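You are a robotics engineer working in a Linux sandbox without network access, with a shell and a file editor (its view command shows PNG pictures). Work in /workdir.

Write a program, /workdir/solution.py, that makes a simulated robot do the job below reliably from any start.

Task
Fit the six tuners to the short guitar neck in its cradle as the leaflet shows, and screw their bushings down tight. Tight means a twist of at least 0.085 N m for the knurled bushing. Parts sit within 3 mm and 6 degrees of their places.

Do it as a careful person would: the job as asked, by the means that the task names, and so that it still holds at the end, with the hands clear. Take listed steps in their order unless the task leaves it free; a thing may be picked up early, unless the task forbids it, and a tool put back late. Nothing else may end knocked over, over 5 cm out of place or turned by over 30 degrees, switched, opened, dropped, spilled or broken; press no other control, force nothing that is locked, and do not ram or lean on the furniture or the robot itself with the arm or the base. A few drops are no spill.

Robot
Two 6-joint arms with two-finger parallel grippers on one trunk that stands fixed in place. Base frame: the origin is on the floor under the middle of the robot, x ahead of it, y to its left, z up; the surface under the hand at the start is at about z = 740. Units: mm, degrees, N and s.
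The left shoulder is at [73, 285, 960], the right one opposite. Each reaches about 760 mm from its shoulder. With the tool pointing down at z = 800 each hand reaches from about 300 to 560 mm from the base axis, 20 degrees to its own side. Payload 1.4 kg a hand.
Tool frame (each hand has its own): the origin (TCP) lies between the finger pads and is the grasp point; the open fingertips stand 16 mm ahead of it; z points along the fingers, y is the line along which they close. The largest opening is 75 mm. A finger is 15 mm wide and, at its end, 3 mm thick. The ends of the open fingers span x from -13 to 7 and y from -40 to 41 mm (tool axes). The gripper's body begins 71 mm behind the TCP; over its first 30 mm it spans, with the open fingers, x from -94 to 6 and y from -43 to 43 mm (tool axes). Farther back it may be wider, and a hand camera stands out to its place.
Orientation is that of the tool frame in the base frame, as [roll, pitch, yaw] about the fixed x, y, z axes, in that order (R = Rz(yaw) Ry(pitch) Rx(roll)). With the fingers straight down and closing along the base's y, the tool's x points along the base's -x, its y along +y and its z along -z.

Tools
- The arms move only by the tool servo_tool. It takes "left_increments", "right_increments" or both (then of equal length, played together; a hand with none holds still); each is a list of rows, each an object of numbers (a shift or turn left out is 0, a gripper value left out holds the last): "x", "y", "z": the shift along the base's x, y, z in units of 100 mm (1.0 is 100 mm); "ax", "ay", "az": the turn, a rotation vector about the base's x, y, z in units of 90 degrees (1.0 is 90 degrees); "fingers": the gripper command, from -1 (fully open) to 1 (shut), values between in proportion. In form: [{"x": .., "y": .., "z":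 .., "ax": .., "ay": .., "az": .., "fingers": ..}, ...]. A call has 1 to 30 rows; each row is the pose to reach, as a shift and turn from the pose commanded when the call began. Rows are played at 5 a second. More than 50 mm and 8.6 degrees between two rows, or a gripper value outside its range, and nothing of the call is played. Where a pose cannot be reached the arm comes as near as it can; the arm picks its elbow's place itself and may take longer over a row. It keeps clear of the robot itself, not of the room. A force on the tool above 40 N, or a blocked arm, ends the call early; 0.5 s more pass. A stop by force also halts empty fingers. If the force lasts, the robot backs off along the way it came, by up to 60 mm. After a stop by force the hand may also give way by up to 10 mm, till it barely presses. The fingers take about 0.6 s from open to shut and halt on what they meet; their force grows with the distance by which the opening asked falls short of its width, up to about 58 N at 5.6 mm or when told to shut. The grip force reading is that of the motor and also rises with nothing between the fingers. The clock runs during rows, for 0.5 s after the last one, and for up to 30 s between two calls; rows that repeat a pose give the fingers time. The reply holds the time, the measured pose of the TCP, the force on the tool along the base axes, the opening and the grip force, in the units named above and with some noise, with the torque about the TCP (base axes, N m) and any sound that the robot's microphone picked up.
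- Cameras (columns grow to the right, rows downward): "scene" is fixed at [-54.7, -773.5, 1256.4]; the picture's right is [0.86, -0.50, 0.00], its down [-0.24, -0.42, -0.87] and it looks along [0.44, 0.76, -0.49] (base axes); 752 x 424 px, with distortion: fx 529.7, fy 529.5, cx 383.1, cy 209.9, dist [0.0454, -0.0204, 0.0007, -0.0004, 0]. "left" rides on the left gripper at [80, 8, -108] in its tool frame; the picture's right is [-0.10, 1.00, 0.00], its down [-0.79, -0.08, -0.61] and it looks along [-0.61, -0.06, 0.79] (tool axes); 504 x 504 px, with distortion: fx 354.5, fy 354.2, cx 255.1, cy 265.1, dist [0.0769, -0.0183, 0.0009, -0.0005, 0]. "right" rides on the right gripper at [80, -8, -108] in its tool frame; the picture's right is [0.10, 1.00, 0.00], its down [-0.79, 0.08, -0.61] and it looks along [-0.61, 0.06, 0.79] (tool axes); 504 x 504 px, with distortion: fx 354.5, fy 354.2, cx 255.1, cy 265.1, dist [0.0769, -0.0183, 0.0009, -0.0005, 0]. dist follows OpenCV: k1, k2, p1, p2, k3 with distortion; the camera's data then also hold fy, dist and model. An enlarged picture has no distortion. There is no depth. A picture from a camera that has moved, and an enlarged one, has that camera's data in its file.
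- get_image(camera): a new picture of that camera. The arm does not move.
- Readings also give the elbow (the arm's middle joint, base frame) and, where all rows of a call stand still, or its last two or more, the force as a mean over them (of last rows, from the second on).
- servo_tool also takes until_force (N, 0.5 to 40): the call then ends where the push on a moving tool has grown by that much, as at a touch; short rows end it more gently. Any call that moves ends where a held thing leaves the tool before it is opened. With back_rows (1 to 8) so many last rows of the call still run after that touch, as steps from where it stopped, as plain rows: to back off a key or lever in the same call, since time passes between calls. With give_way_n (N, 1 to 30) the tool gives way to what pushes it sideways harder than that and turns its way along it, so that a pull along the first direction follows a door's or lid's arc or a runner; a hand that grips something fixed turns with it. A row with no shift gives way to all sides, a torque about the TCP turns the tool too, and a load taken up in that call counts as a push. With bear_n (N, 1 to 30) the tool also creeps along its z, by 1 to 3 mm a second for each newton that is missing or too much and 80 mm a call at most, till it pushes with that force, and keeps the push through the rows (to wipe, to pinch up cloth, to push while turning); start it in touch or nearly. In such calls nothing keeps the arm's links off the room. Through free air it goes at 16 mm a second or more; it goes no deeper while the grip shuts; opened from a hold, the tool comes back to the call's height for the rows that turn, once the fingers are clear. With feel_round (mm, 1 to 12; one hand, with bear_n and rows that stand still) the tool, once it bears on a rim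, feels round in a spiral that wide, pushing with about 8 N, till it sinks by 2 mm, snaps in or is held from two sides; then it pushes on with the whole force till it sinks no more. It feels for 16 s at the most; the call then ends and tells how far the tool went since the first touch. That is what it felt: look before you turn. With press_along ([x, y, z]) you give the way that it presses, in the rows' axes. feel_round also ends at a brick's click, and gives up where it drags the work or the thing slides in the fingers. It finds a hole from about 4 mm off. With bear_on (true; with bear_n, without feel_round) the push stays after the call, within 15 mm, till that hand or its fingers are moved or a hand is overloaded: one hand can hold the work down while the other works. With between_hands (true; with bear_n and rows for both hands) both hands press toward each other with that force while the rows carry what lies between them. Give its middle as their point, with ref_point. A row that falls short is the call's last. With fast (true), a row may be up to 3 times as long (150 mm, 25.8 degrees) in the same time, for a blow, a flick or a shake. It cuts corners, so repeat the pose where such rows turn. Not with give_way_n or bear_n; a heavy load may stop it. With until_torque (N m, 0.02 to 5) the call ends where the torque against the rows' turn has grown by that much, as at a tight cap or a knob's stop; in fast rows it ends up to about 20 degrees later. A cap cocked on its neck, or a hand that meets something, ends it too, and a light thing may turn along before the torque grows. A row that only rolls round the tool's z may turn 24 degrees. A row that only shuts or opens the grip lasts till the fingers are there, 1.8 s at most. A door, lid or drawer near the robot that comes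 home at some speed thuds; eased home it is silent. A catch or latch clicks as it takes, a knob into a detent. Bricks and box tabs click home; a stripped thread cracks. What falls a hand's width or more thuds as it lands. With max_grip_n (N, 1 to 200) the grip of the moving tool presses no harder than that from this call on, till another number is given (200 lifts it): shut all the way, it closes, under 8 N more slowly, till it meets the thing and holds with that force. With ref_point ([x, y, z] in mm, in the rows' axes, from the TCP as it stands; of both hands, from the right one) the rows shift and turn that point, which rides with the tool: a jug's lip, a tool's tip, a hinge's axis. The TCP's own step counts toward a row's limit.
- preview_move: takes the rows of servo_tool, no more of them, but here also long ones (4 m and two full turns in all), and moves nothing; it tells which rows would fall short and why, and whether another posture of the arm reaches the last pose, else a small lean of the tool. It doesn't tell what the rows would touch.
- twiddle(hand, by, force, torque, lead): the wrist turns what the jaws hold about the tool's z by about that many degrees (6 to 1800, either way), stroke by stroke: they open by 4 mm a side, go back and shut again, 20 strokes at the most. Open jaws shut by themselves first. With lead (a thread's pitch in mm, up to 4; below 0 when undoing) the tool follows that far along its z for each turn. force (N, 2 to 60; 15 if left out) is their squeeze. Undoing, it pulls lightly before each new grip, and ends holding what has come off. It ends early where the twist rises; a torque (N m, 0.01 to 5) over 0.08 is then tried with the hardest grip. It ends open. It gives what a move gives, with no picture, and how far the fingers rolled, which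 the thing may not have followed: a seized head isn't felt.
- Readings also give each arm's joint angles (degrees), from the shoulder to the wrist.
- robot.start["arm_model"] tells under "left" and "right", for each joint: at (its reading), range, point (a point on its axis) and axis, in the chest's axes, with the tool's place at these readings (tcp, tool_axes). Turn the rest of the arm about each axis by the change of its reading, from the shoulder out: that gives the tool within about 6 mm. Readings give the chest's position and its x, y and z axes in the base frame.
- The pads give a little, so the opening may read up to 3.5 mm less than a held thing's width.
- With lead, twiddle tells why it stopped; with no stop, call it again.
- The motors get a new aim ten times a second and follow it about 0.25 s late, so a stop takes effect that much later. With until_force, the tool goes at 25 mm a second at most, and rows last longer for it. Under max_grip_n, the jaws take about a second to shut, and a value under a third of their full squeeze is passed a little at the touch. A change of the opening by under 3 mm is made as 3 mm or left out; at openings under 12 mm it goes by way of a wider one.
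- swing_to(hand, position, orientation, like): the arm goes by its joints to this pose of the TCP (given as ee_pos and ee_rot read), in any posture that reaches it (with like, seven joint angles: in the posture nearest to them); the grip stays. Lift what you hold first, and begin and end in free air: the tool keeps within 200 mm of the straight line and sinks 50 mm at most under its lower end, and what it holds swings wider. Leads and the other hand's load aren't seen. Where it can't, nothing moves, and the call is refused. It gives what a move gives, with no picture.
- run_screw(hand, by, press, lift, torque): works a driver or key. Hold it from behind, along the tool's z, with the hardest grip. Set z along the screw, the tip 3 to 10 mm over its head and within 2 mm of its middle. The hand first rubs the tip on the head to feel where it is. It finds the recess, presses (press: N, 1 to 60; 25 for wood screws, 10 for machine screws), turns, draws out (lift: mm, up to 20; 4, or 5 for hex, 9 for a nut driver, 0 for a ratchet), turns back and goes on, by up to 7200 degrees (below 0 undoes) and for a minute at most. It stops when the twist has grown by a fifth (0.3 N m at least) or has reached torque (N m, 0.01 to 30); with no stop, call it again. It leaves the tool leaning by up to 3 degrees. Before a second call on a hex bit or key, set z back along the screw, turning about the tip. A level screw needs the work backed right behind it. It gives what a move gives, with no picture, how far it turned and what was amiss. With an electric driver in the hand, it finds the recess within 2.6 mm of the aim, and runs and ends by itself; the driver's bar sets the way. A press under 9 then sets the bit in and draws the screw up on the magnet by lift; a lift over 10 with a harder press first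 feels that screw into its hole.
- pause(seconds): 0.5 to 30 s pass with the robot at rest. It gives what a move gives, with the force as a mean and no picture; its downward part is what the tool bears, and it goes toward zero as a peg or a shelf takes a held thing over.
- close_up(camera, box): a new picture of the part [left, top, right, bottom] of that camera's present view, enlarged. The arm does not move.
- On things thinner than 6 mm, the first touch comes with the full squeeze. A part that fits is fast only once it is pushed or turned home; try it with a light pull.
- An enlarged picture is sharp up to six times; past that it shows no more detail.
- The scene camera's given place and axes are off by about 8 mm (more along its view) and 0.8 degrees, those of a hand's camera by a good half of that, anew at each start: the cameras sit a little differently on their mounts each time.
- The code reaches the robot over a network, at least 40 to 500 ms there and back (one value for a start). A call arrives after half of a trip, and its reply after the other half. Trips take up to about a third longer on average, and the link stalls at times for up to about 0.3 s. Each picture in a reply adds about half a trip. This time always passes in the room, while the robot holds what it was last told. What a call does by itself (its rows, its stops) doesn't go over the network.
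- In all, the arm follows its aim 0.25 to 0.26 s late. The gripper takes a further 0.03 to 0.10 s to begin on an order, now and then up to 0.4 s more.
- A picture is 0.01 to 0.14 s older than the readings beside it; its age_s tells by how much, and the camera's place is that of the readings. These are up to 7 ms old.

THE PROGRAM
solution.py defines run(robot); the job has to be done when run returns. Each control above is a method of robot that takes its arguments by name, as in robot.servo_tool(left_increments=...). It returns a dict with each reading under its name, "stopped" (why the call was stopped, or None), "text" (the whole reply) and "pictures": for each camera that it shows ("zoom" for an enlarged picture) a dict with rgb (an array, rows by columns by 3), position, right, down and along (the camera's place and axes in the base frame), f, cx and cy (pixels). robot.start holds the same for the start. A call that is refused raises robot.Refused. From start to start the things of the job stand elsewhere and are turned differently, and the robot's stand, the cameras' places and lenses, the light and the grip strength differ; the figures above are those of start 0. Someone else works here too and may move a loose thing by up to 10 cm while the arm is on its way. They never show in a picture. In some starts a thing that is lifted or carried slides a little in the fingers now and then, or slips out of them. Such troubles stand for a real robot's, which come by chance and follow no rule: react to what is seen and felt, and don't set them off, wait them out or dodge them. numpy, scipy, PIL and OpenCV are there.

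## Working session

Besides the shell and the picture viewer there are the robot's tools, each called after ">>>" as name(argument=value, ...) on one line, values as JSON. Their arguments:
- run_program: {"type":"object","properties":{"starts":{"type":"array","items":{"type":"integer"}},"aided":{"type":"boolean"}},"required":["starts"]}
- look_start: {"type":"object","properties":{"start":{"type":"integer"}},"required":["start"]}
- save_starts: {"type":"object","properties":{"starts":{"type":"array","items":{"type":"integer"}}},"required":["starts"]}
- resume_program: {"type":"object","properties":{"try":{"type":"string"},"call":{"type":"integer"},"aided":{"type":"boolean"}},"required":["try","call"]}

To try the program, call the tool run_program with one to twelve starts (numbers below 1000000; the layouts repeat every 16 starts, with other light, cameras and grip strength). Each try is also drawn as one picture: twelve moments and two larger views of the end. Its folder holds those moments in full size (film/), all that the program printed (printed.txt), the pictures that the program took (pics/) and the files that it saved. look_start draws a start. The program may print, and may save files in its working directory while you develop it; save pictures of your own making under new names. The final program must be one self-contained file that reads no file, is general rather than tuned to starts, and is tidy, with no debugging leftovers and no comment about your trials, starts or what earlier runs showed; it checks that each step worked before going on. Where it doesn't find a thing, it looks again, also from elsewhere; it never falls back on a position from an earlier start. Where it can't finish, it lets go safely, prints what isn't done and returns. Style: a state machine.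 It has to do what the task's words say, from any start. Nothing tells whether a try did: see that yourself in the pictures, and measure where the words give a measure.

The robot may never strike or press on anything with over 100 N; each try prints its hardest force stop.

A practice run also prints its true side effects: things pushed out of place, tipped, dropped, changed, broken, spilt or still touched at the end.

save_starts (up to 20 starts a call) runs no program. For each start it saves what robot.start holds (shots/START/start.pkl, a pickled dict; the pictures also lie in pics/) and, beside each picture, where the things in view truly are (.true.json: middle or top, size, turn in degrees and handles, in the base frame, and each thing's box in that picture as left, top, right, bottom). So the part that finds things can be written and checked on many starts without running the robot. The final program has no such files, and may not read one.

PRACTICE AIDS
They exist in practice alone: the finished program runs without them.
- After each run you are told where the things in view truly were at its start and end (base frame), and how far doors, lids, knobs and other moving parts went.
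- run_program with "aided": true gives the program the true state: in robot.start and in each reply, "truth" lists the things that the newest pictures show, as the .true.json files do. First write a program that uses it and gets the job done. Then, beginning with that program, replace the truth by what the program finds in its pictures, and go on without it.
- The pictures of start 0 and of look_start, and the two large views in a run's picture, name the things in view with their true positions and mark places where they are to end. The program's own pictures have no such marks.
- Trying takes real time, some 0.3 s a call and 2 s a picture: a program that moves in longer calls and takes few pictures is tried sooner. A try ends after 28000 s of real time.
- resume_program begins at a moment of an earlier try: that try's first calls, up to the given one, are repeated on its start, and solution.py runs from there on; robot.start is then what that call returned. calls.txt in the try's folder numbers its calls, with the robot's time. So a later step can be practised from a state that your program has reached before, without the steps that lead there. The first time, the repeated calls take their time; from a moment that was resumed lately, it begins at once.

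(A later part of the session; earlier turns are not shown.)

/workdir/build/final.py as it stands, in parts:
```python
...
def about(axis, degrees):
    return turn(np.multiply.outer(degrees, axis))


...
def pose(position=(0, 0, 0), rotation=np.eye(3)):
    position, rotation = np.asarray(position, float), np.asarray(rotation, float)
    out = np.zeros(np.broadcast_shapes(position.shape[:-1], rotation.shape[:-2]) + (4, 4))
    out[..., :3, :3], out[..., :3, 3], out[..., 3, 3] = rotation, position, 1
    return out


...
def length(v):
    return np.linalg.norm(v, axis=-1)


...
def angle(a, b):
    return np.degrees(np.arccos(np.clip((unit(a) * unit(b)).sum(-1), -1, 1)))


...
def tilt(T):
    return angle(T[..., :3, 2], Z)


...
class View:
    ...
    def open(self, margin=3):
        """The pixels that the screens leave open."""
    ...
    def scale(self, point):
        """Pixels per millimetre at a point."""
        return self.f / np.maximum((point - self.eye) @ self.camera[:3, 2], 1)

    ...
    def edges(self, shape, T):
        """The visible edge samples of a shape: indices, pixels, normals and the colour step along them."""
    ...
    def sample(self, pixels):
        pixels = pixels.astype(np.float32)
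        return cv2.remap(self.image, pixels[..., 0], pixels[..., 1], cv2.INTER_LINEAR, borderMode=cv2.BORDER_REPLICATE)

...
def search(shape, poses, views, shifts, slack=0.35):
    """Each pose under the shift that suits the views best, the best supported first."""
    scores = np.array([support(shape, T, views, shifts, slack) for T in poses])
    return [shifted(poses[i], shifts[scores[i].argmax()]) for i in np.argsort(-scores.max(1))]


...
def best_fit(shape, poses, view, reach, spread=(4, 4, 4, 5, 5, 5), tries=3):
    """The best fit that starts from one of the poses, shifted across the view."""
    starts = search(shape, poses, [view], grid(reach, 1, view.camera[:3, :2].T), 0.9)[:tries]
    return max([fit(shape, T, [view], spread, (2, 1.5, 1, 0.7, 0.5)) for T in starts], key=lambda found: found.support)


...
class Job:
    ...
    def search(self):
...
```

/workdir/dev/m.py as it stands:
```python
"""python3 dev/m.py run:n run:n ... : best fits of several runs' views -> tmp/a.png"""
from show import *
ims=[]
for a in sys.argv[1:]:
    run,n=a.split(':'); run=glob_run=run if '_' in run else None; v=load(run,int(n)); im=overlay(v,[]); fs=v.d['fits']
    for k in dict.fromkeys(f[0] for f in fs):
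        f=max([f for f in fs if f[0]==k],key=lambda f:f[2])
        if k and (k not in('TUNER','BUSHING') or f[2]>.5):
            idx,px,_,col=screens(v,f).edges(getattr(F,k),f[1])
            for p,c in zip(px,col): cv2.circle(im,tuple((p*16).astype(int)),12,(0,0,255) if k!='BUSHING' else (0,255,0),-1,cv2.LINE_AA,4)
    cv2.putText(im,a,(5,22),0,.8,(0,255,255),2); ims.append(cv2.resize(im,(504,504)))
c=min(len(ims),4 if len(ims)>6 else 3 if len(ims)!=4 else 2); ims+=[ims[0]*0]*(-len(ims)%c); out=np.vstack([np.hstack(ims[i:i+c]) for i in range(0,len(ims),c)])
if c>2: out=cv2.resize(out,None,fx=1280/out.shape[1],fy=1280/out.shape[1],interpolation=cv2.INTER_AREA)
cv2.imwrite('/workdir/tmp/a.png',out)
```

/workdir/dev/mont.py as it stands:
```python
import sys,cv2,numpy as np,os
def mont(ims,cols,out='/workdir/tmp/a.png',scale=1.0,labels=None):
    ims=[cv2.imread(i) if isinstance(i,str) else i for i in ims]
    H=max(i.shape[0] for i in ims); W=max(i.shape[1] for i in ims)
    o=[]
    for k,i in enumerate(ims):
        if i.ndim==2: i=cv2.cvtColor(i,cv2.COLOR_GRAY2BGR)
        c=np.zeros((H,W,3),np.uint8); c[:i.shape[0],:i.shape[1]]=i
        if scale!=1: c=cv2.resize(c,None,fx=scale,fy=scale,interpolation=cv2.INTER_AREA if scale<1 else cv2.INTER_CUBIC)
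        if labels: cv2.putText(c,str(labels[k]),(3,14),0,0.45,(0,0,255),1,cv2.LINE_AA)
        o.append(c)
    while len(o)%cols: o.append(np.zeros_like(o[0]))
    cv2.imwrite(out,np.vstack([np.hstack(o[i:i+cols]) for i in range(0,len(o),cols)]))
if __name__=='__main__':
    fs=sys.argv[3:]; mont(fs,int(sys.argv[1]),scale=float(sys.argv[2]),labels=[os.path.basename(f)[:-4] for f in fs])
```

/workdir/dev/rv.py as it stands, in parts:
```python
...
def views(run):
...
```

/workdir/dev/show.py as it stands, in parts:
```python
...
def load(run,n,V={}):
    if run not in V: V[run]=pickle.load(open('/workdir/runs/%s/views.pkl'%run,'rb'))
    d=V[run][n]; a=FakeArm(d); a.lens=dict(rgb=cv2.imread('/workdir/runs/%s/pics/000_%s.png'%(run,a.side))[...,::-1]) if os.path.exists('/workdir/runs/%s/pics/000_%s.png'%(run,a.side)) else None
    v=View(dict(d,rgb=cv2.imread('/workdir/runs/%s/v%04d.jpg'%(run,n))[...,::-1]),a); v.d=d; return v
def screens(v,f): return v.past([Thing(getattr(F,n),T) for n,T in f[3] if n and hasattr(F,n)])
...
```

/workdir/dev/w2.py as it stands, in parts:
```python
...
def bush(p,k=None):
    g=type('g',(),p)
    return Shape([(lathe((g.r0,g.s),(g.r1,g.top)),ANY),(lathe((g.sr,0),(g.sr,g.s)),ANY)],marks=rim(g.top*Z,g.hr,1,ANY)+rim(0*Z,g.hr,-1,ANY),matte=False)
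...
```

```bash
cd /workdir; n=$(grep -n "take cost 17.4" tmp/l13.txt | cut -d: -f1); sed -n "$((n-4)),$((n+8))p" tmp/l13.txt; n=$(grep -n "take cost 17.3" tmp/l10.txt | cut -d: -f1); sed -n "$((n-24)),\$p" tmp/l10.txt | grep -v "check_\|track TUNER"; cd dev; python3 m.py 047_start13:214 047_start13:215 047_start13:216 047_start10:240 047_start10:241 047_start10:242
```

```text
  check_bushing 7 v213  [441.  -95.7 791.9] t0.3 b-0 | bush[441, -96, 798] y-1 t0
== FETCH [517 t=893 real=2015 pics=214]
  stock v214 right parts 12 dropped []
  sight True v215 B0.89 [ 757.8 -302.8  737. ] t0.5 b0 moved [-2.4  0.1  1. ] | bush[759, -302, 746] y-97 t0
  take cost 17.4 right w 13 [ 749.2 -302.8  755.3] t125.4 b-180 q [-0. 88. 24. 16. -1. -4.]
  track BUSHING True v216 B0.89 [ 759.3 -304.   737. ] t0.4 b0 moved [ 1.5 -1.1 -0.1 -0.  -0.1  0. ]
PRINT Trouble in FETCH: the jaws closed on 0 mm instead of 13
== RECOVER [525 t=916 real=2049 pics=217]
== INSPECT [527 t=920 real=2053 pics=217]
  track NECK True v217 N0.82 [418.7 -55.9 790.2] t0.5 b0 moved [0.5 0.1 0.3 0.1 0.5 0.1]
  track NECK True v217 N0.82 [418.8 -55.9 789.8] t0.0 b-0 moved [ 0.1  0.   0.1  0.   0.  -0.1]
  check_bushing 5 v217 N0.82 [394.8 -55.8 789.8] t0.1 b-0 | bush[393, -55, 798] y-77 t0
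  check_bushing 7 v217 N0.82 [442.6 -14.5 791.7] t0.1 b-0 | bush[441, -12, 798] y-72 t0
  track BUSHING False v221 B0.11 [ 492.3 -346.9  746.6] t11.0 b1 moved [0. 0. 0. 0. 0. 0.]
  stock v221 right parts 13 dropped [array([ 493., -348.,  752.])]
== FETCH [507 t=1135 real=2295 pics=222]
  stock v222 right parts 13 dropped []
  sight True v223 B0.93 [226.6 -34.2 739.5] t0.8 b-2 moved [-0.2  0.6 -0.3] | bush[226, -34, 746] y10 t0
  take cost 0.0 right w 13 [226.6 -34.5 758.7] t179.2 b-92 q [ 62.  33. 114.  30.  -2. -26.]
  track BUSHING True v224 B0.89 [227.6 -35.4 739.5] t0.7 b-2 moved [ 1.  -1.2  0.  -0.1  0.  -0. ]
  took w12.5 [518 t=1158 real=2325 pics=225]
== CARRY [518 t=1158 real=2325 pics=225]
  hold v225 B0.88 w12.5 offset [-1.9  0.2 20.4] change [-1.1 -0.2  1.  -0.2 -0.6  0.1] at [228.5 -35.3 805.5] t1.3 b-2 | bush[227, -35, 813] y11 t0
  destination 50 [291.7  44.7 796.9] t0.0 b30 q [ 62.  42.  83.  53.  -1. -58.]
== SET_BUSHING [521 t=1163 real=2335 pics=226]
  hold v226 B0.90 w12.5 offset [-1.8  0.2 20.5] change [ 0.1 -0.   0.1  0.   0.6  0. ] at [293.8  42.4 832. ] t0.8 b30 | bush[294, 42, 840] y43 t2
  hold v227 B0.89 w12.5 offset [-1.8  0.2 20.5] change [-0.   0.  -0.  -0.1 -0.2  0.1] at [292.4  42.9 816.2] t0.2 b30 | bush[293, 42, 825] y43 t1
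  hold v228 B0.89 w12.5 offset [-1.8  0.2 20.5] change [ 0.   0.   0.  -0.   0.2  0. ] at [293.3  43.5 808. ] t0.5 b30 | bush[293, 43, 816] y43 t1
  sink 3.5 True lag [-0.1  0.5  0.2] F [-2.7  -4.03  2.26] before 1.1
  sink 7.5 True lag [-0.5  0.1  1.8] F [-0.34 -0.38  1.72] before 1.1
== FETCH [533 t=1178 real=2368 pics=230]
  track BUSHING False v230 B0.33 [ 552.8 -372.5  747.6] t13.5 b-1 moved [0. 0. 0. 0. 0. 0.]
  stock v230 right parts 12 dropped [array([ 554., -371.,  753.])]
== FETCH [540 t=1187 real=2417 pics=236]
  stock v236 right parts 12 dropped []
  sight True v240 B0.92 [326.4 -43.9 745.6] t89.5 b53 moved [ 0.5 -0.5  0.4] | bush[332, -46, 747] y-126 t90
  take cost 17.3 right w 13 [339.8 -56.  753.9] t130.4 b-46 q [  27.   48.   97.   52.  -48. -115.]
  track BUSHING True v241 B0.91 [326.9 -43.6 745.6] t89.5 b53 moved [0.5 0.3 0.  0.  0.  0. ]
  took w12.5 [554 t=1255 real=2498 pics=242]
== CARRY [554 t=1255 real=2498 pics=242]
  hold v242 B0.88 w12.5 offset [-5.4  1.5 17.4] change [-0.1 -0.  -0.5  0.1  0.5  0.1] at [330.1 -45.4 810. ] t89.2 b54 | bush[332, -45, 811] y-125 t92
PRINT Trouble in CARRY: the bushing can't be brought on as it lies in the fingers
== RECOVER [555 t=1255 real=2501 pics=243]
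== CARRY [556 t=1259 real=2508 pics=243]
  hold v243 B0.90 w12.5 offset [-5.2  1.4 17. ] change [ 0.2 -0.  -0.4  0.1  0.3  0.1] at [332.1 -45.8 863.1] t89.1 b53 | bush[333, -45, 863] y-125 t92
PRINT Trouble in CARRY: the bushing can't be brought on as it lies in the fingers
== RECOVER [557 t=1259 real=2511 pics=244]
== CARRY [558 t=1261 real=2515 pics=244]
  hold v244 B0.90 w12.5 offset [-5.   1.4 16.9] change [ 0.2 -0.  -0.1  0.1  0.5  0.1] at [334.2 -44.9 864.2] t88.4 b53 | bush[336, -44, 865] y-126 t92
PRINT Trouble in CARRY: the bushing can't be brought on as it lies in the fingers
== RECOVER [559 t=1261 real=2518 pics=245]
== INSPECT [568 t=1282 real=2550 pics=245]
  track NECK True v245 N0.72 [318.6  44.4 790.8] t0.6 b-0 moved [ 3.  -0.4  0.9 -0.  -0.6 -0.2]
  track NECK True v245 N0.73 [318.5  44.5 790. ] t0.0 b-0 moved [-0.2  0.1  0.3 -0.  -0.   0. ]
== SEARCH [570 t=1285 real=2557 pics=246]
  stock v246 right parts 12 dropped []
== FETCH [574 t=1290 real=2574 pics=249]
  stock v249 right parts 12 dropped []
  sight True v250 B0.93 [480.6  55.5 745.2] t88.7 b16 moved [-0.3  0.  -0.3] | bush[482, 49, 747] y-164 t90
  take cost 10.4 right w 13 [485.3  38.9 754.6] t136.3 b-74 q [ 30.  65.  60.  39. -43. -70.]
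  track BUSHING True v251 B0.94 [481.1  54.7 744.9] t88.9 b16 moved [ 0.4 -0.8 -0.3  0.1  0.  -0. ]
  took w12.5 [584 t=1320 real=2619 pics=252]
== CARRY [584 t=1320 real=2619 pics=252]
  hold v252 B0.83 w12.5 offset [-7.6 -0.1 18.7] change [-0.4  0.4  0.3  0.2  0.   0.3] at [481.5  55.3 812.5] t88.7 b16 | bush[482, 49, 813] y-164 t90
PRINT Trouble in CARRY: the bushing can't be brought on as it lies in the fingers
== RECOVER [585 t=1320 real=2620 pics=253]
== CARRY [586 t=1324 real=2627 pics=253]
  hold v253 B0.84 w12.5 offset [-7.8 -0.1 18.9] change [-0.2  0.   0.2  0.1 -0.2  0.1] at [481.9  56.3 858.8] t88.9 b16 | bush[483, 49, 859] y-164 t90
PRINT Trouble in CARRY: the bushing can't be brought on as it lies in the fingers
== RECOVER [587 t=1324 real=2628 pics=254]
END [587 t=1324 real=2628 pics=254]
```

View /workdir/tmp/a.png

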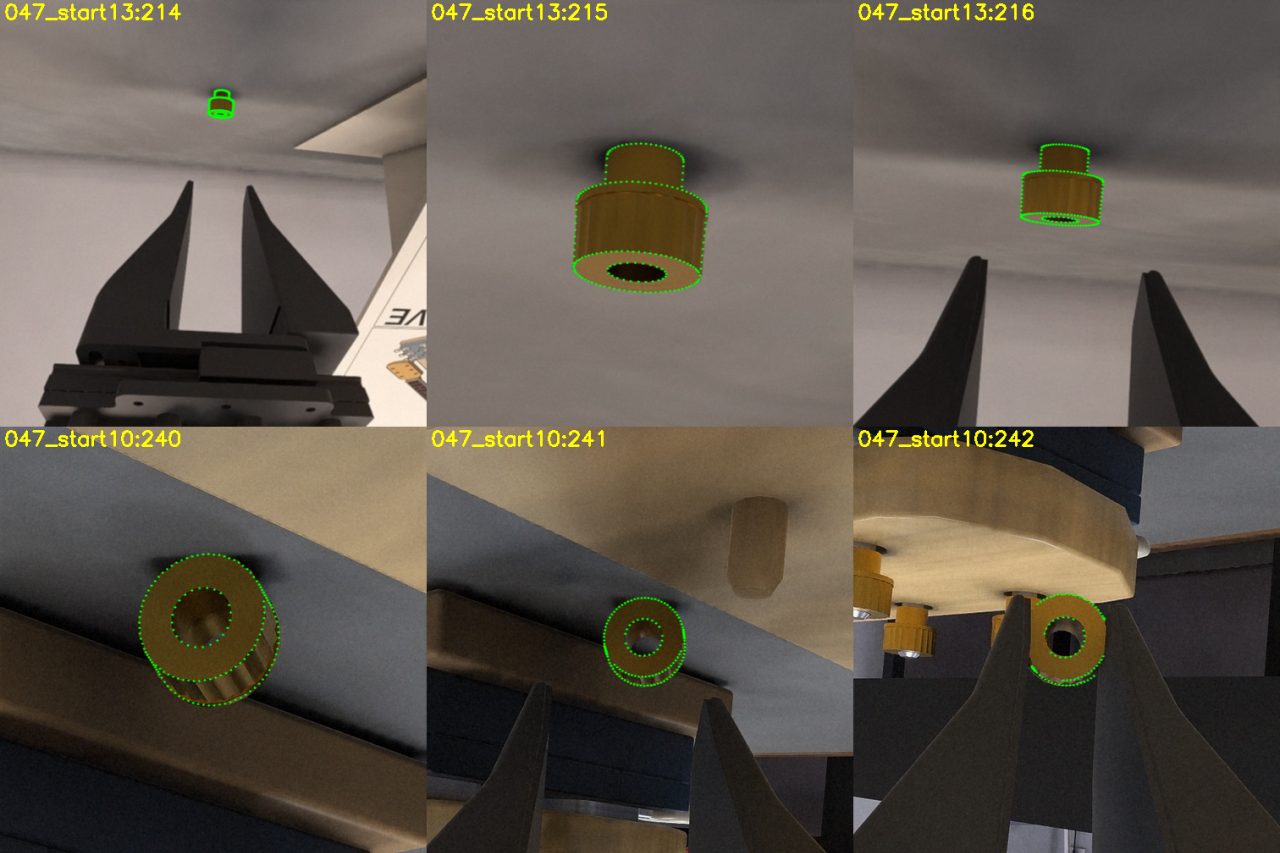

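```bash
cd /workdir; grep "t180\|t90\|t17[0-9]$" runs/046_start7/log.txt | grep -i bush | cut -c1-190 | head; grep -n "destination None" runs/04[67]_start*/log.txt | cut -c1-150; grep "424, -218" runs/047_start11/log.txt | cut -c1-200; cd dev; python3 y2.py 047_start11 530 BUSHINGS | cut -c1-250; python3 - <<'E'
import json,glob
for s in range(16):
    T={}
    for f in glob.glob('/workdir/shots/%d/pics/*.true.json'%s):
        d=json.load(open(f)); d=d if isinstance(d,list) else d.get('things',d)
        for t in d:
            if 'centre' in t and ('sealed' in t['name'] or 'knurled' in t['name']) and t.get('tilt',0)>3: T[tuple(t['centre'])]=(t['name'][-7:],t.get('yaw'),t['tilt'])
    print(s,T)
E
```

```text
  examine [ 504. -215.  747.] v42 B0.87 -> bushing [ 504.2 -214.6  740.8] t3.9 b0 | bush[506, -212, 746] y-178 t180
  sight True v152 B0.88 [ 506.5 -210.2  737.1] t4.6 b0 moved [-0.3 -0.   2.1] | bush[506, -212, 746] y-178 t180
  hold v154 B0.85 w12.6 offset [ 2.3 -0.3 20.3] change [-1.2 -0.   0.3  0.2 -1.6  0.1] at [ 504.1 -212.8  801.4] t5.7 b-0 | bush[503, -213, 810] y-179 t179
  hold v155 B0.86 w12.6 offset [ 2.1 -0.3 20.2] change [-0.2 -0.  -0.1  0.3 -1.1  0.1] at [340.2 -96.5 833.4] t1.0 b60 | bush[341, -96, 842] y-119 t174
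  hold v156 B0.87 w12.6 offset [ 2.1 -0.4 20.2] change [-0.  -0.1  0.   0.2  0.  -0. ] at [342.4 -95.9 818.3] t0.2 b60 | bush[343, -96, 827] y-119 t174
  hold v157 B0.86 w12.6 offset [ 2.1 -0.5 20.3] change [ 0.  -0.   0.   0.2  0.1 -0. ] at [342.7 -96.6 810. ] t0.3 b60 | bush[343, -96, 819] y-119 t174
  hold v158 B0.87 w12.6 offset [ 2.1 -0.5 20.3] change [-0.  -0.  -0.   0.2 -0.1 -0. ] at [340.3 -97.2 800.9] t0.6 b60 | bush[342, -98, 811] y-119 t173
  hold v159 B0.87 w12.6 offset [ 2.8 -0.6 18.9] change [-0.1 -0.  -0.   0.2 -0.3  0. ] at [342.1 -95.1 818.7] t0.2 b60 | bush[344, -96, 826] y-119 t174
  hold v160 B0.86 w12.6 offset [ 2.7 -0.6 18.9] change [-0.1 -0.  -0.1  0.1 -0.4  0. ] at [341.1 -96.4 809.6] t0.4 b60 | bush[342, -96, 817] y-119 t173
  check_bushing 1 v161  [341.5 -97.1 785.9] t0.4 b0 | bush[340, -97, 797] y-122 t180
runs/046_start1/log.txt:128:  destination None [ 371.8 -338.3  740. ] t0.0 b30 q [  1.  44.  96.  54.   8. -28.]
runs/046_start2/log.txt:126:  destination None [293.2  71.9 740. ] t0.0 b-60 q [ 42.  46. 101.  21. -50. -74.]
runs/046_start2/log.txt:160:  destination None [289.8  66.  740. ] t0.0 b0 q [-38.  27. 120.  32.  25.  79.]
runs/046_start3/log.txt:167:  destination None [ 403.  -331.5  740. ] t0.0 b-150 q [  5.  39. 101.  45.   7. -59.]
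runs/046_start3/log.txt:173:  destination None [ 403.  -331.5  740. ] t0.0 b-150 q [  5.  40. 101.  46.   7. -59.]
runs/046_start4/log.txt:148:  destination None [ 510.7 -328.8  740. ] t0.0 b-120 q [-3. 47. 86. 35.  9. 27.]
runs/046_start5/log.txt:219:  destination None [294.3  40.9 740. ] t0.0 b60 q [ 41.  39. 113.  16. -31. 103.]
runs/046_start5/log.txt:258:  destination None [301.2  10.9 740. ] t0.0 b120 q [-49.  37. 103.  31.   5.  10.]
runs/046_start7/log.txt:156:  destination None [ 394.6 -391.3  740. ] t0.0 b60 q [ -6.  37. 106.  41.   6. -65.]
runs/047_start1/log.txt:150:  destination None [401.3  91.5 740. ] t0.0 b30 q [ 41.  64.  55.  59. -11. 100.]
runs/047_start10/log.txt:236:  destination None [ 508.1 -291.3  740. ] t0.0 b90 q [ 1. 50. 83. 47. 14. 92.]
runs/047_start11/log.txt:125:  destination None [ 487.1 -397.7  740. ] t0.0 b-90 q [-7. 47. 89. 40. 30. 81.]
runs/047_start11/log.txt:164:  destination None [300.2 -21.6 740. ] t0.0 b-30 q [ 42.  39. 104.  38.  -1.  71.]
runs/047_start11/log.txt:197:  destination None [ 547.2 -427.5  740. ] t0.0 b-90 q [-12.  41. 104.  -4.  11.  13.]
runs/047_start13/log.txt:167:  destination None [ 507.9 -378.4  740. ] t0.0 b-90 q [-24.  51.  88.  36. -54. -82.]
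runs/047_start14/log.txt:205:  destination None [304.1 101.3 740. ] t0.0 b150 q [ 50.  37. 122. -27. -32. -24.]
runs/047_start2/log.txt:126:  destination None [293.1  71.7 740. ] t0.0 b-60 q [ 43.  45. 102.  19. -51. -74.]
runs/047_start2/log.txt:159:  destination None [289.7  65.8 740. ] t0.0 b0 q [-38.  27. 120.  33.  26.  78.]
runs/047_start3/log.txt:171:  destination None [ 403.2 -331.4  740. ] t0.0 b-150 q [  5.  40. 101.  46.   7. -57.]
runs/047_start4/log.txt:112:  destination None [ 415.4 -334.6  740. ] t0.0 b180 q [ -3.  33. 110.  32.  16.  56.]
runs/047_start4/log.txt:153:  destination None [ 414.5 -338.   740. ] t0.0 b150 q [ 15.  50.  98.  48.  34. -72.]
runs/047_start5/log.txt:200:  destination None [304.9  90.9 740. ] t0.0 b60 q [ 47.  42. 103.  10. -49. -66.]
runs/047_start6/log.txt:301:  destination None [311.4  20.  740. ] t0.0 b120 q [ 36.  42. 109.  21. -51. -78.]
runs/047_start9/log.txt:119:  destination None [ 418.2 -328.8  740. ] t0.0 b-90 q [-18.  41. 105.  38. -12.  74.]
runs/047_start9/log.txt:160:  destination None [268.   77.5 740. ] t0.0 b90 q [ 54.  34. 132. -31. -26. -23.]
  examine [ 427. -217.  747.] v49 B0.87 -> bushing [ 419.4 -220.5  747.2] t89.7 b121 | bush[424, -218, 747] y-58 t90
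047_start11 route 7.4s clearings [[467.1957757524928, -434.57162891345183], [357.1961800077133, -434.86985028272824], [575.2162660466197, 295.72390967117934], [555.5145609168453, 185.67009185925866], [306.03058931655113, -5.006985720988652]]
 stage values [[ 7.   9.   9.  17.3 18.3 17.4 18.4]
 [ 7.   9.   9.  17.3 18.3 17.4 18.4]
 [10.1 12.1 12.1 17.3 18.3 20.5 21.5]
 [10.1 12.1 12.1 17.3 18.3 20.5 21.5]
 [ 7.   9.   9.  17.3 18.3 17.4 18.4]]
 part [ 418.8 -218.1  744.8] t89.7 b122 z axis [0.8 0.5 0. ] pick inf
   left 13 reachable [-135, -130, -125, -120, -115, -110, -105, -100, -95, -90, -85, -80, -75, -70, -65, -60, -55, -50, -45, -40, 45, 50, 55, 60, 65, 70, 75, 80, 85, 90, 95, 100, 105, 110, 115, 120, 125, 130, 135, 140, 145] 
      free [] 
      onward [-140, -135, -130, -125, -120, -115, -110, -105, -100, -95, -90, -85, -80, -75, -70, -65, -60, -55, -50, -45, -40, -35, -30, -25, -20, -15, -10, -5, 0, 5, 10, 15, 20, 25, 30, 35, 40, 45, 50, 55, 60, 65, 70, 75, 80, 85, 90, 95, 100, 105, 
   right 13 reachable [60, 65, 70, 75, 80, 85, 90, 95, 100, 105, 110, 115, 120, 125, 130, 135, 140, 145, 150, 155, 160] 
      free [] 
      onward [-140, -135, -130, -125, -120, -115, -110, -105, -100, -95, -90, -85, -80, -75, -70, -65, -60, -55, -50, -45, -40, -35, -30, -25, -20, -15, -10, -5, 0, 5, 10, 15, 20, 25, 30, 35, 40, 45, 50, 55, 60, 65, 70, 75, 80, 85, 90, 95, 100, 105, 
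0 {}
1 {}
2 {}
3 {}
4 {(298.0, -286.0, 749.0): ('d tuner', 47.0, 90)}
5 {(602.0, -109.0, 762.0): ('d tuner', -141.0, 23)}
6 {(607.0, -25.0, 746.0): ('bushing', -175.0, 180)}
7 {(227.0, -181.0, 764.0): ('d tuner', -40.0, 10), (506.0, -212.0, 746.0): ('bushing', -178.0, 180)}
8 {}
9 {}
10 {(437.0, -203.0, 747.0): ('bushing', 73.0, 92), (332.0, -46.0, 747.0): ('bushing', -126.0, 90)}
11 {(591.0, -323.0, 763.0): ('d tuner', 165.0, 8), (424.0, -218.0, 747.0): ('bushing', -58.0, 90)}
12 {}
13 {}
14 {}
15 {}
```

```bash
cd /workdir/dev; grep "t180" ../runs/047_start6/log.txt | cut -c1-170; python3 - <<'E'
from dv import *
for run,ns in (('046_start7',(42,152)),('047_start6',(312,316,321))):
    V=pickle.load(open('/workdir/runs/%s/views.pkl'%run,'rb'))
    for n in ns:
        print(run,n,[(round(f[2],2),f[1][:3,3].round(1).tolist(),round(tilt(f[1]))) for f in V[n]['fits'] if f[0]=='BUSHING'])
E
python3 m.py 046_start7:42 046_start7:152 046_start7:161 047_start6:312 047_start6:321 047_start11:49
```

```text
  examine [610. -26. 747.] v48 B0.88 -> bushing [609.6 -25.9 742. ] t3.3 b-0 | bush[607, -25, 746] y-175 t180
  examine [608. -26. 747.] v309 B0.89 -> bushing [607.4 -26.5 742.1] t2.8 b0 | bush[607, -25, 746] y-175 t180
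  sight True v312 B0.87 [608.3 -22.2 741.4] t3.9 b1 moved [ 0.2  0.2 -0.5] | bush[607, -25, 746] y-175 t180
  sight True v316 B0.85 [609.5 -24.9 740.6] t4.1 b1 moved [-0.1  0.3  0.1] | bush[610, -26, 746] y-167 t180
  sight True v321 B0.94 [611.9 -25.9 751.3] t179.8 b-0 moved [ 1.4 -0.2 15.8] | bush[612, -29, 746] y-165 t180
046_start7 42 [(np.float64(0.83), [504.9, -214.2, 754.0], 179), (np.float64(0.87), [504.2, -214.6, 740.8], 4)]
046_start7 152 [(np.float64(0.88), [506.5, -210.2, 737.1], 5)]
047_start6 312 [(np.float64(0.87), [608.3, -22.2, 741.4], 4)]
047_start6 316 [(np.float64(0.85), [609.5, -24.9, 740.6], 4)]
047_start6 321 [(np.float64(0.7), [612.2, -25.8, 735.0], 4), (np.float64(0.94), [611.9, -25.9, 751.3], 180), (np.float64(0.65), [603.6, -25.4, 738.6], 2)]
```

View /workdir/tmp/a.png

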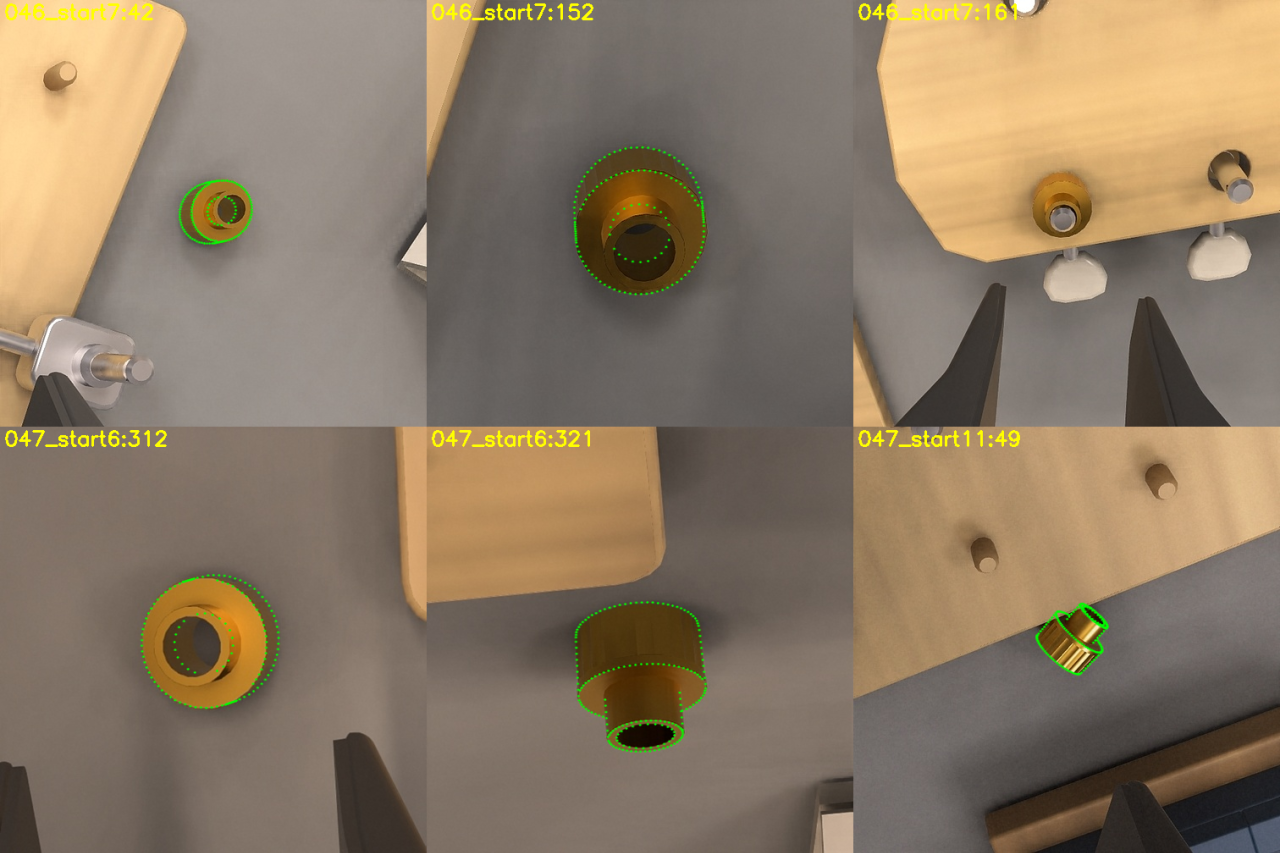

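```bash
cd /workdir/dev; cat > y4.py <<'E'
from show import *
import re,glob
FLIP=pose(HEAD)@pose(rotation=about(X,180))@pose(-HEAD)
def strength(v,T,soft,sel=None):
    index,px,n,col=v.edges(BUSHING,T)
    if len(index)==0: return 0
    across=n*max(0.35*v.scale(T[:3,3]),1)
    ch=length(v.sample((px+across)[:,None])-v.sample((px-across)[:,None]))[:,0]-0.2
    w=BUSHING.weight[index]
    p=BUSHING.point[index]
    if sel: w=w*(length(p[:,:2])<4.5)
    return (w@np.tanh(ch/soft))/(w.sum()+1)
rows=[]
for run in sorted(glob.glob('/workdir/runs/04[67]_start*')):
    run=os.path.basename(run)
    if not os.path.exists('/workdir/runs/%s/views.pkl'%run): continue
    prev=''
    for l in open('/workdir/runs/%s/log.txt'%run):
        m=re.search(r'(examine|sight|hold).* v(\d+) B.*\| bush.* t(\d+)$',l) or re.search(r'(hold|sight True) v(\d+) B.*\| bush.* t(\d+)$',l)
        if m and not (m[1]=='hold' and not prev.startswith('== CARRY')) and not 60<int(m[3])<120 and (int(m[3])>90 or hash(l)%3==0):
            v=load(run,int(m[2])); f=max([f for f in v.d['fits'] if f[0]=='BUSHING'],key=lambda f:f[2]); v=screens(v,f)
            T=f[1]
            if (tilt(T)>90)!=(int(m[3])>90): T=T@FLIP
            R=[best_fit(BUSHING,[A],v,2) for A in (T,T@FLIP)]
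            print(run,m[1][:4],m[2],'t',m[3],'view %.0f'%angle(v.eye-T[:3,3],Z),'sup %.2f %.2f'%(R[0].support,R[1].support),' | '.join('%.2f %.2f'%tuple(strength(v,r.pose,s,sel) for r in R) for s,sel in((3,0),(0.8,1),(3,1))),flush=True)
        prev=l
E
python3 y4.py > ../tmp/y4.txt; grep " t 1[78]" ../tmp/y4.txt; grep -v " t 1[78]" ../tmp/y4.txt | awk '{n++; a=$9-$10; b=$12-$13; c=$15-$16; d=$18-$19; print a,b,c,d,$0}' > ../tmp/y4b.txt; wc -l ../tmp/y4b.txt; for k in 1 2 3 4; do echo col $k; sort -g -k$k ../tmp/y4b.txt | head -4; done
```

```text
046_start7 exam 42 t 180 view 25 sup 0.85 0.88 0.64 0.64 | 0.72 0.61 | 0.52 0.33
046_start7 sigh 152 t 180 view 25 sup 0.81 0.88 0.61 0.69 | 0.61 0.60 | 0.38 0.23
046_start7 hold 154 t 179 view 38 sup 0.89 0.86 0.78 0.76 | 0.91 0.74 | 0.72 0.46
047_start6 exam 48 t 180 view 18 sup 0.81 0.88 0.71 0.73 | 0.62 0.61 | 0.53 0.38
047_start6 exam 309 t 180 view 12 sup 0.85 0.91 0.68 0.81 | 0.75 0.86 | 0.49 0.55
047_start6 sigh 312 t 180 view 16 sup 0.87 0.87 0.68 0.71 | 0.79 0.52 | 0.50 0.26
047_start6 sigh 316 t 180 view 18 sup 0.84 0.86 0.67 0.69 | 0.71 0.50 | 0.50 0.27
047_start6 sigh 321 t 180 view 67 sup 0.94 0.72 0.79 0.55 | 0.97 0.20 | 0.82 0.10
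77 ../tmp/y4b.txt
col 1
-0.38 0.55 0.89 0.68 046_start1 exam 104 t 0 view 52 sup 0.39 0.77 0.22 0.55 | 0.22 0.89 | 0.07 0.68
0.09 0.51 0.43 0.35 046_start1 exam 50 t 0 view 33 sup 0.82 0.73 0.59 0.51 | 0.47 0.43 | 0.33 0.35
0.12 0.64 0.68 0.41 047_start2 hold 189 t 0 view 23 sup 0.89 0.77 0.92 0.64 | 0.95 0.68 | 0.94 0.41
0.14 0.58 0.44 0.23 046_start4 exam 48 t 0 view 31 sup 0.89 0.75 0.77 0.58 | 0.87 0.44 | 0.84 0.23
col 2
0.41 0.31 0.7 0.44 046_start13 exam 62 t 0 view 54 sup 0.91 0.50 0.70 0.31 | 0.95 0.70 | 0.73 0.44
0.26 0.37 0.56 0.31 046_start1 exam 87 t 0 view 45 sup 0.82 0.56 0.65 0.37 | 0.00 0.56 | 0.00 0.31
0.28 0.41 0.19 0.11 047_start1 exam 43 t 0 view 18 sup 0.92 0.64 0.65 0.41 | 0.95 0.19 | 0.85 0.11
0.33 0.42 0.28 0.17 047_start9 hold 198 t 4 view 19 sup 0.90 0.57 0.79 0.42 | 0.95 0.28 | 0.81 0.17
col 3
0.42 0.44 -0.1 -0.03 047_start13 sigh 215 t 0 view 69 sup 0.89 0.47 0.79 0.44 | 0.98 -0.10 | 0.82 -0.03
0.32 0.56 0.08 0.14 047_start1 exam 44 t 0 view 6 sup 0.88 0.56 0.89 0.56 | 0.00 0.08 | 0.00 0.14
0.34 0.59 0.08 0.16 047_start4 exam 41 t 0 view 9 sup 0.92 0.58 0.89 0.59 | 0.89 0.08 | 0.89 0.16
0.27 0.66 0.12 0.18 047_start9 exam 41 t 0 view 3 sup 0.92 0.65 0.92 0.66 | 0.90 0.12 | 0.90 0.18
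col 4
0.42 0.44 -0.1 -0.03 047_start13 sigh 215 t 0 view 69 sup 0.89 0.47 0.79 0.44 | 0.98 -0.10 | 0.82 -0.03
0.27 0.44 0.19 0.11 047_start13 sigh 154 t 0 view 20 sup 0.86 0.59 0.69 0.44 | 0.95 0.19 | 0.77 0.11
0.28 0.41 0.19 0.11 047_start1 exam 43 t 0 view 18 sup 0.92 0.64 0.65 0.41 | 0.95 0.19 | 0.85 0.11
0.29 0.52 0.21 0.13 047_start9 sigh 142 t 0 view 19 sup 0.93 0.64 0.84 0.52 | 0.95 0.21 | 0.90 0.13
```

```bash
cd /workdir; for s in 1 2 3 4 5 6 8 9 10 11 13 14; do python3 - $s <<'E'
import re,sys
L=[l for l in open('/workdir/runs/047_start%s/log.txt'%sys.argv[1]) if l.startswith('==') or l.startswith('END')]
T={};C={};R={}
for a,b in zip(L,L[1:]):
    k=a.split()[1]; g=lambda l,w:int(re.search(w+r'=(\d+)',l)[1]); T[k]=T.get(k,0)+g(b,' t')-g(a,' t'); R[k]=R.get(k,0)+g(b,'real')-g(a,'real'); C[k]=C.get(k,0)+1
print(sys.argv[1],' '.join('%s:%dx%d'%(k[:5],C[k],T[k]) for k in T))
E
done; grep -n "large" runs/047_start{6,10,3}/log.txt | cut -c1-220; grep -h "nothing" runs/047_start*/log.txt | wc -l;  grep -h "examine" runs/047_start10/log.txt | grep -v nothing | cut -c1-170 | tail -12; for s in 8 10 14; do grep -B4 -A1 "met something" runs/047_start$s/log.txt | cut -c1-200; done
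```

```text
1 CALIB:1x135 SURVE:1x32 SEARC:8x109 FETCH:13x265 CARRY:13x63 SEAT_:6x83 INSPE:2x10 LAY_N:1x52 SET_B:6x97 SCREW:2x128
2 CALIB:1x114 SURVE:1x25 SEARC:5x64 FETCH:16x361 CARRY:17x69 SEAT_:6x85 INSPE:3x13 LAY_N:1x53 SET_B:6x99 RECOV:3x22 SCREW:2x181
3 CALIB:1x140 SURVE:1x33 SEARC:5x111 FETCH:13x342 CARRY:13x73 SEAT_:6x121 INSPE:2x11 LAY_N:1x60 SET_B:6x103 SCREW:2x145
4 CALIB:1x125 SURVE:1x32 SEARC:9x98 FETCH:14x187 CARRY:7x44 SEAT_:5x67 RECOV:6x55 INSPE:5x13
5 CALIB:1x129 SURVE:1x27 SEARC:9x113 FETCH:11x217 CARRY:10x45 SEAT_:7x100 RECOV:6x53 INSPE:6x22 LAY_N:1x59 LIFT_:1x34
6 CALIB:1x117 SURVE:1x23 SEARC:52x631 FETCH:18x398 CARRY:15x62 SEAT_:6x96 INSPE:5x19 LAY_N:1x51 SET_B:5x118 RECOV:6x31
8 CALIB:1x116 SURVE:1x23 SEARC:7x73 FETCH:15x320 CARRY:15x54 SEAT_:6x80 RECOV:4x28 INSPE:4x17 LAY_N:1x46 SET_B:6x75 SCREW:2x124
9 CALIB:1x112 SURVE:1x22 SEARC:4x56 FETCH:15x353 CARRY:19x63 SEAT_:6x75 INSPE:3x12 LAY_N:1x47 SET_B:5x89 RECOV:6x24
10 CALIB:1x145 SURVE:1x66 SEARC:36x256 FETCH:17x519 CARRY:16x60 SEAT_:6x105 RECOV:6x36 INSPE:4x18 LAY_N:1x57 SET_B:4x62
11 CALIB:1x108 SURVE:1x54 SEARC:8x118 FETCH:20x319 CARRY:14x77 SEAT_:6x76 INSPE:7x18 LAY_N:1x49 SET_B:5x64 RECOV:6x50
13 CALIB:1x120 SURVE:1x23 SEARC:12x150 FETCH:16x310 CARRY:15x59 SEAT_:6x76 INSPE:5x25 LAY_N:1x58 SET_B:5x86 RECOV:6x35
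14 CALIB:1x123 SURVE:1x26 SEARC:7x107 FETCH:16x357 CARRY:14x70 SEAT_:7x108 RECOV:1x5 INSPE:3x14 LAY_N:1x55 SET_B:6x81 SCREW:2x133
runs/047_start6/log.txt:3:  large ['[536.1 135.1 753.2] t0.0 b1', '[458.6 -83.6 749. ] t0.0 b0', '[662.4 205.7 740. ] t0.0 b-0']
runs/047_start10/log.txt:3:  large ['[471.6  45.4 753.3] t0.0 b1', '[ 358.3 -135.7  748.8] t0.0 b0', None]
runs/047_start10/log.txt:4:  large ['[471.6  45.4 753.3] t0.0 b1', '[ 358.3 -135.7  748.8] t0.0 b0', '[612.6 143.7 740. ] t0.0 b10']
runs/047_start3/log.txt:3:  large ['[457.2  11.3 753.1] t0.0 b-1', '[ 358.3 -184.   749. ] t0.0 b-0', '[606.1  73.1 740. ] t0.0 b2']
311
  examine [401. -46. 747.] v47 B0.93 -> bushing [400.1 -45.9 740. ] t1.3 b0 | bush[399, -47, 746] y79 t0
  examine [ 277. -272.  747.] v49 B0.59 T0.87 -> tuner [ 288.5 -241.5  738.7] t0.2 b-109 | tune[284, -257, 760] y161 t0
  examine [546.  15. 747.] v53 B0.58 T0.83 -> tuner [539.   45.  738.6] t0.2 b-76 | tune[542, 31, 760] y-166 t0
  examine [479. -64. 747.] v54 B0.58 T0.88 -> tuner [511.9 -65.1 738.6] t0.3 b178 | tune[496, -64, 760] y88 t0
  examine [335. -47. 747.] v55 B0.92 -> bushing [329.3 -43.2 747.6] t89.9 b54 | bush[332, -46, 747] y-126 t90
  examine [ 416. -304.  747.] v58 B0.74 T0.88 -> tuner [ 447.8 -307.8  738.6] t0.2 b175 | tune[432, -309, 760] y85 t0
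  examine [ 437. -202.  747.] v132 B0.90 -> bushing [ 443.5 -204.4  746.9] t92.7 b-105 | bush[437, -203, 747] y73 t92
  examine [ 495. -349.  747.] v159 B0.75 -> bushing [ 492.3 -346.9  746.6] t11.0 b1 | tune[505, -267, 760] y3 t0
  examine [ 583. -351.  747.] v160 B0.76 -> bushing [ 576.9 -359.3  740.3] t21.7 b-2 | tune[505, -267, 760] y3 t0
  examine [ 485. -241.  747.] v161 B0.68 T0.66 -> tuner [ 500.4 -279.4  739.4] t5.0 b96 | tune[505, -267, 760] y3 t0
  examine [ 555. -366.  747.] v163 B0.76 -> bushing [ 552.8 -372.5  747.6] t13.5 b-1 | tune[505, -267, 760] y3 t0
  examine [483.  48. 747.] v247 B0.92 -> bushing [481.3  54.6 747. ] t89.7 b16 | bush[482, 49, 747] y-164 t90
  stock v100 right parts 12 dropped []
  sight True v102 T0.87 [563.7 -90.  739. ] t0.1 b-47 moved [ 0.1  0.1 -0.2] | tune[573, -101, 760] y-137 t0
  take cost 4.5 right w 17 [561.6 -87.7 759.1] t155.1 b133 q [25. 73. 38. 60. 22. 69.]
  track TUNER True v103 T0.83 [563.1 -90.4 738.2] t0.1 b-47 moved [-0.6 -0.4 -0.8 -0.   0.  -0.1]
PRINT Trouble in FETCH: the fingers met something on their way down
== RECOVER [237 t=420 real=999 pics=104]
  stock v95 left parts 11 dropped [array([ 438., -202.,  745.])]
  sight True v96 T0.85 [538.8  47.1 737. ] t0.2 b-76 moved [-0.   0.9  1.2] | tune[542, 31, 760] y-166 t0
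  take cost 2.0 left w 17 [538.   50.1 757.1] t155.2 b104 q [-25.  66.  52.  47.  20.  47.]
  track TUNER True v97 T0.81 [537.2  44.2 737.4] t0.3 b-76 moved [-1.6 -2.8  0.4  0.   0.1 -0.3]
PRINT Trouble in FETCH: the fingers met something on their way down
== RECOVER [219 t=476 real=1022 pics=98]
  stock v113 right parts 12 dropped []
  sight True v114 T0.72 [ 703.5 -382.2  737.6] t0.9 b31 moved [ 0.9 -0.1 -0. ] | tune[716, -376, 760] y-59 t0
  take cost 8.5 right w 5 [ 696.6 -378.5  771.6] t125.9 b151 q [-2. 66. 64. -2. 22. 18.]
  track TUNER True v115 T0.63 [ 703.8 -381.9  737.6] t0.8 b31 moved [ 0.3  0.3 -0.  -0.2  0.   0.2]
PRINT Trouble in FETCH: the fingers met something on their way down
== RECOVER [252 t=513 real=1260 pics=116]
```

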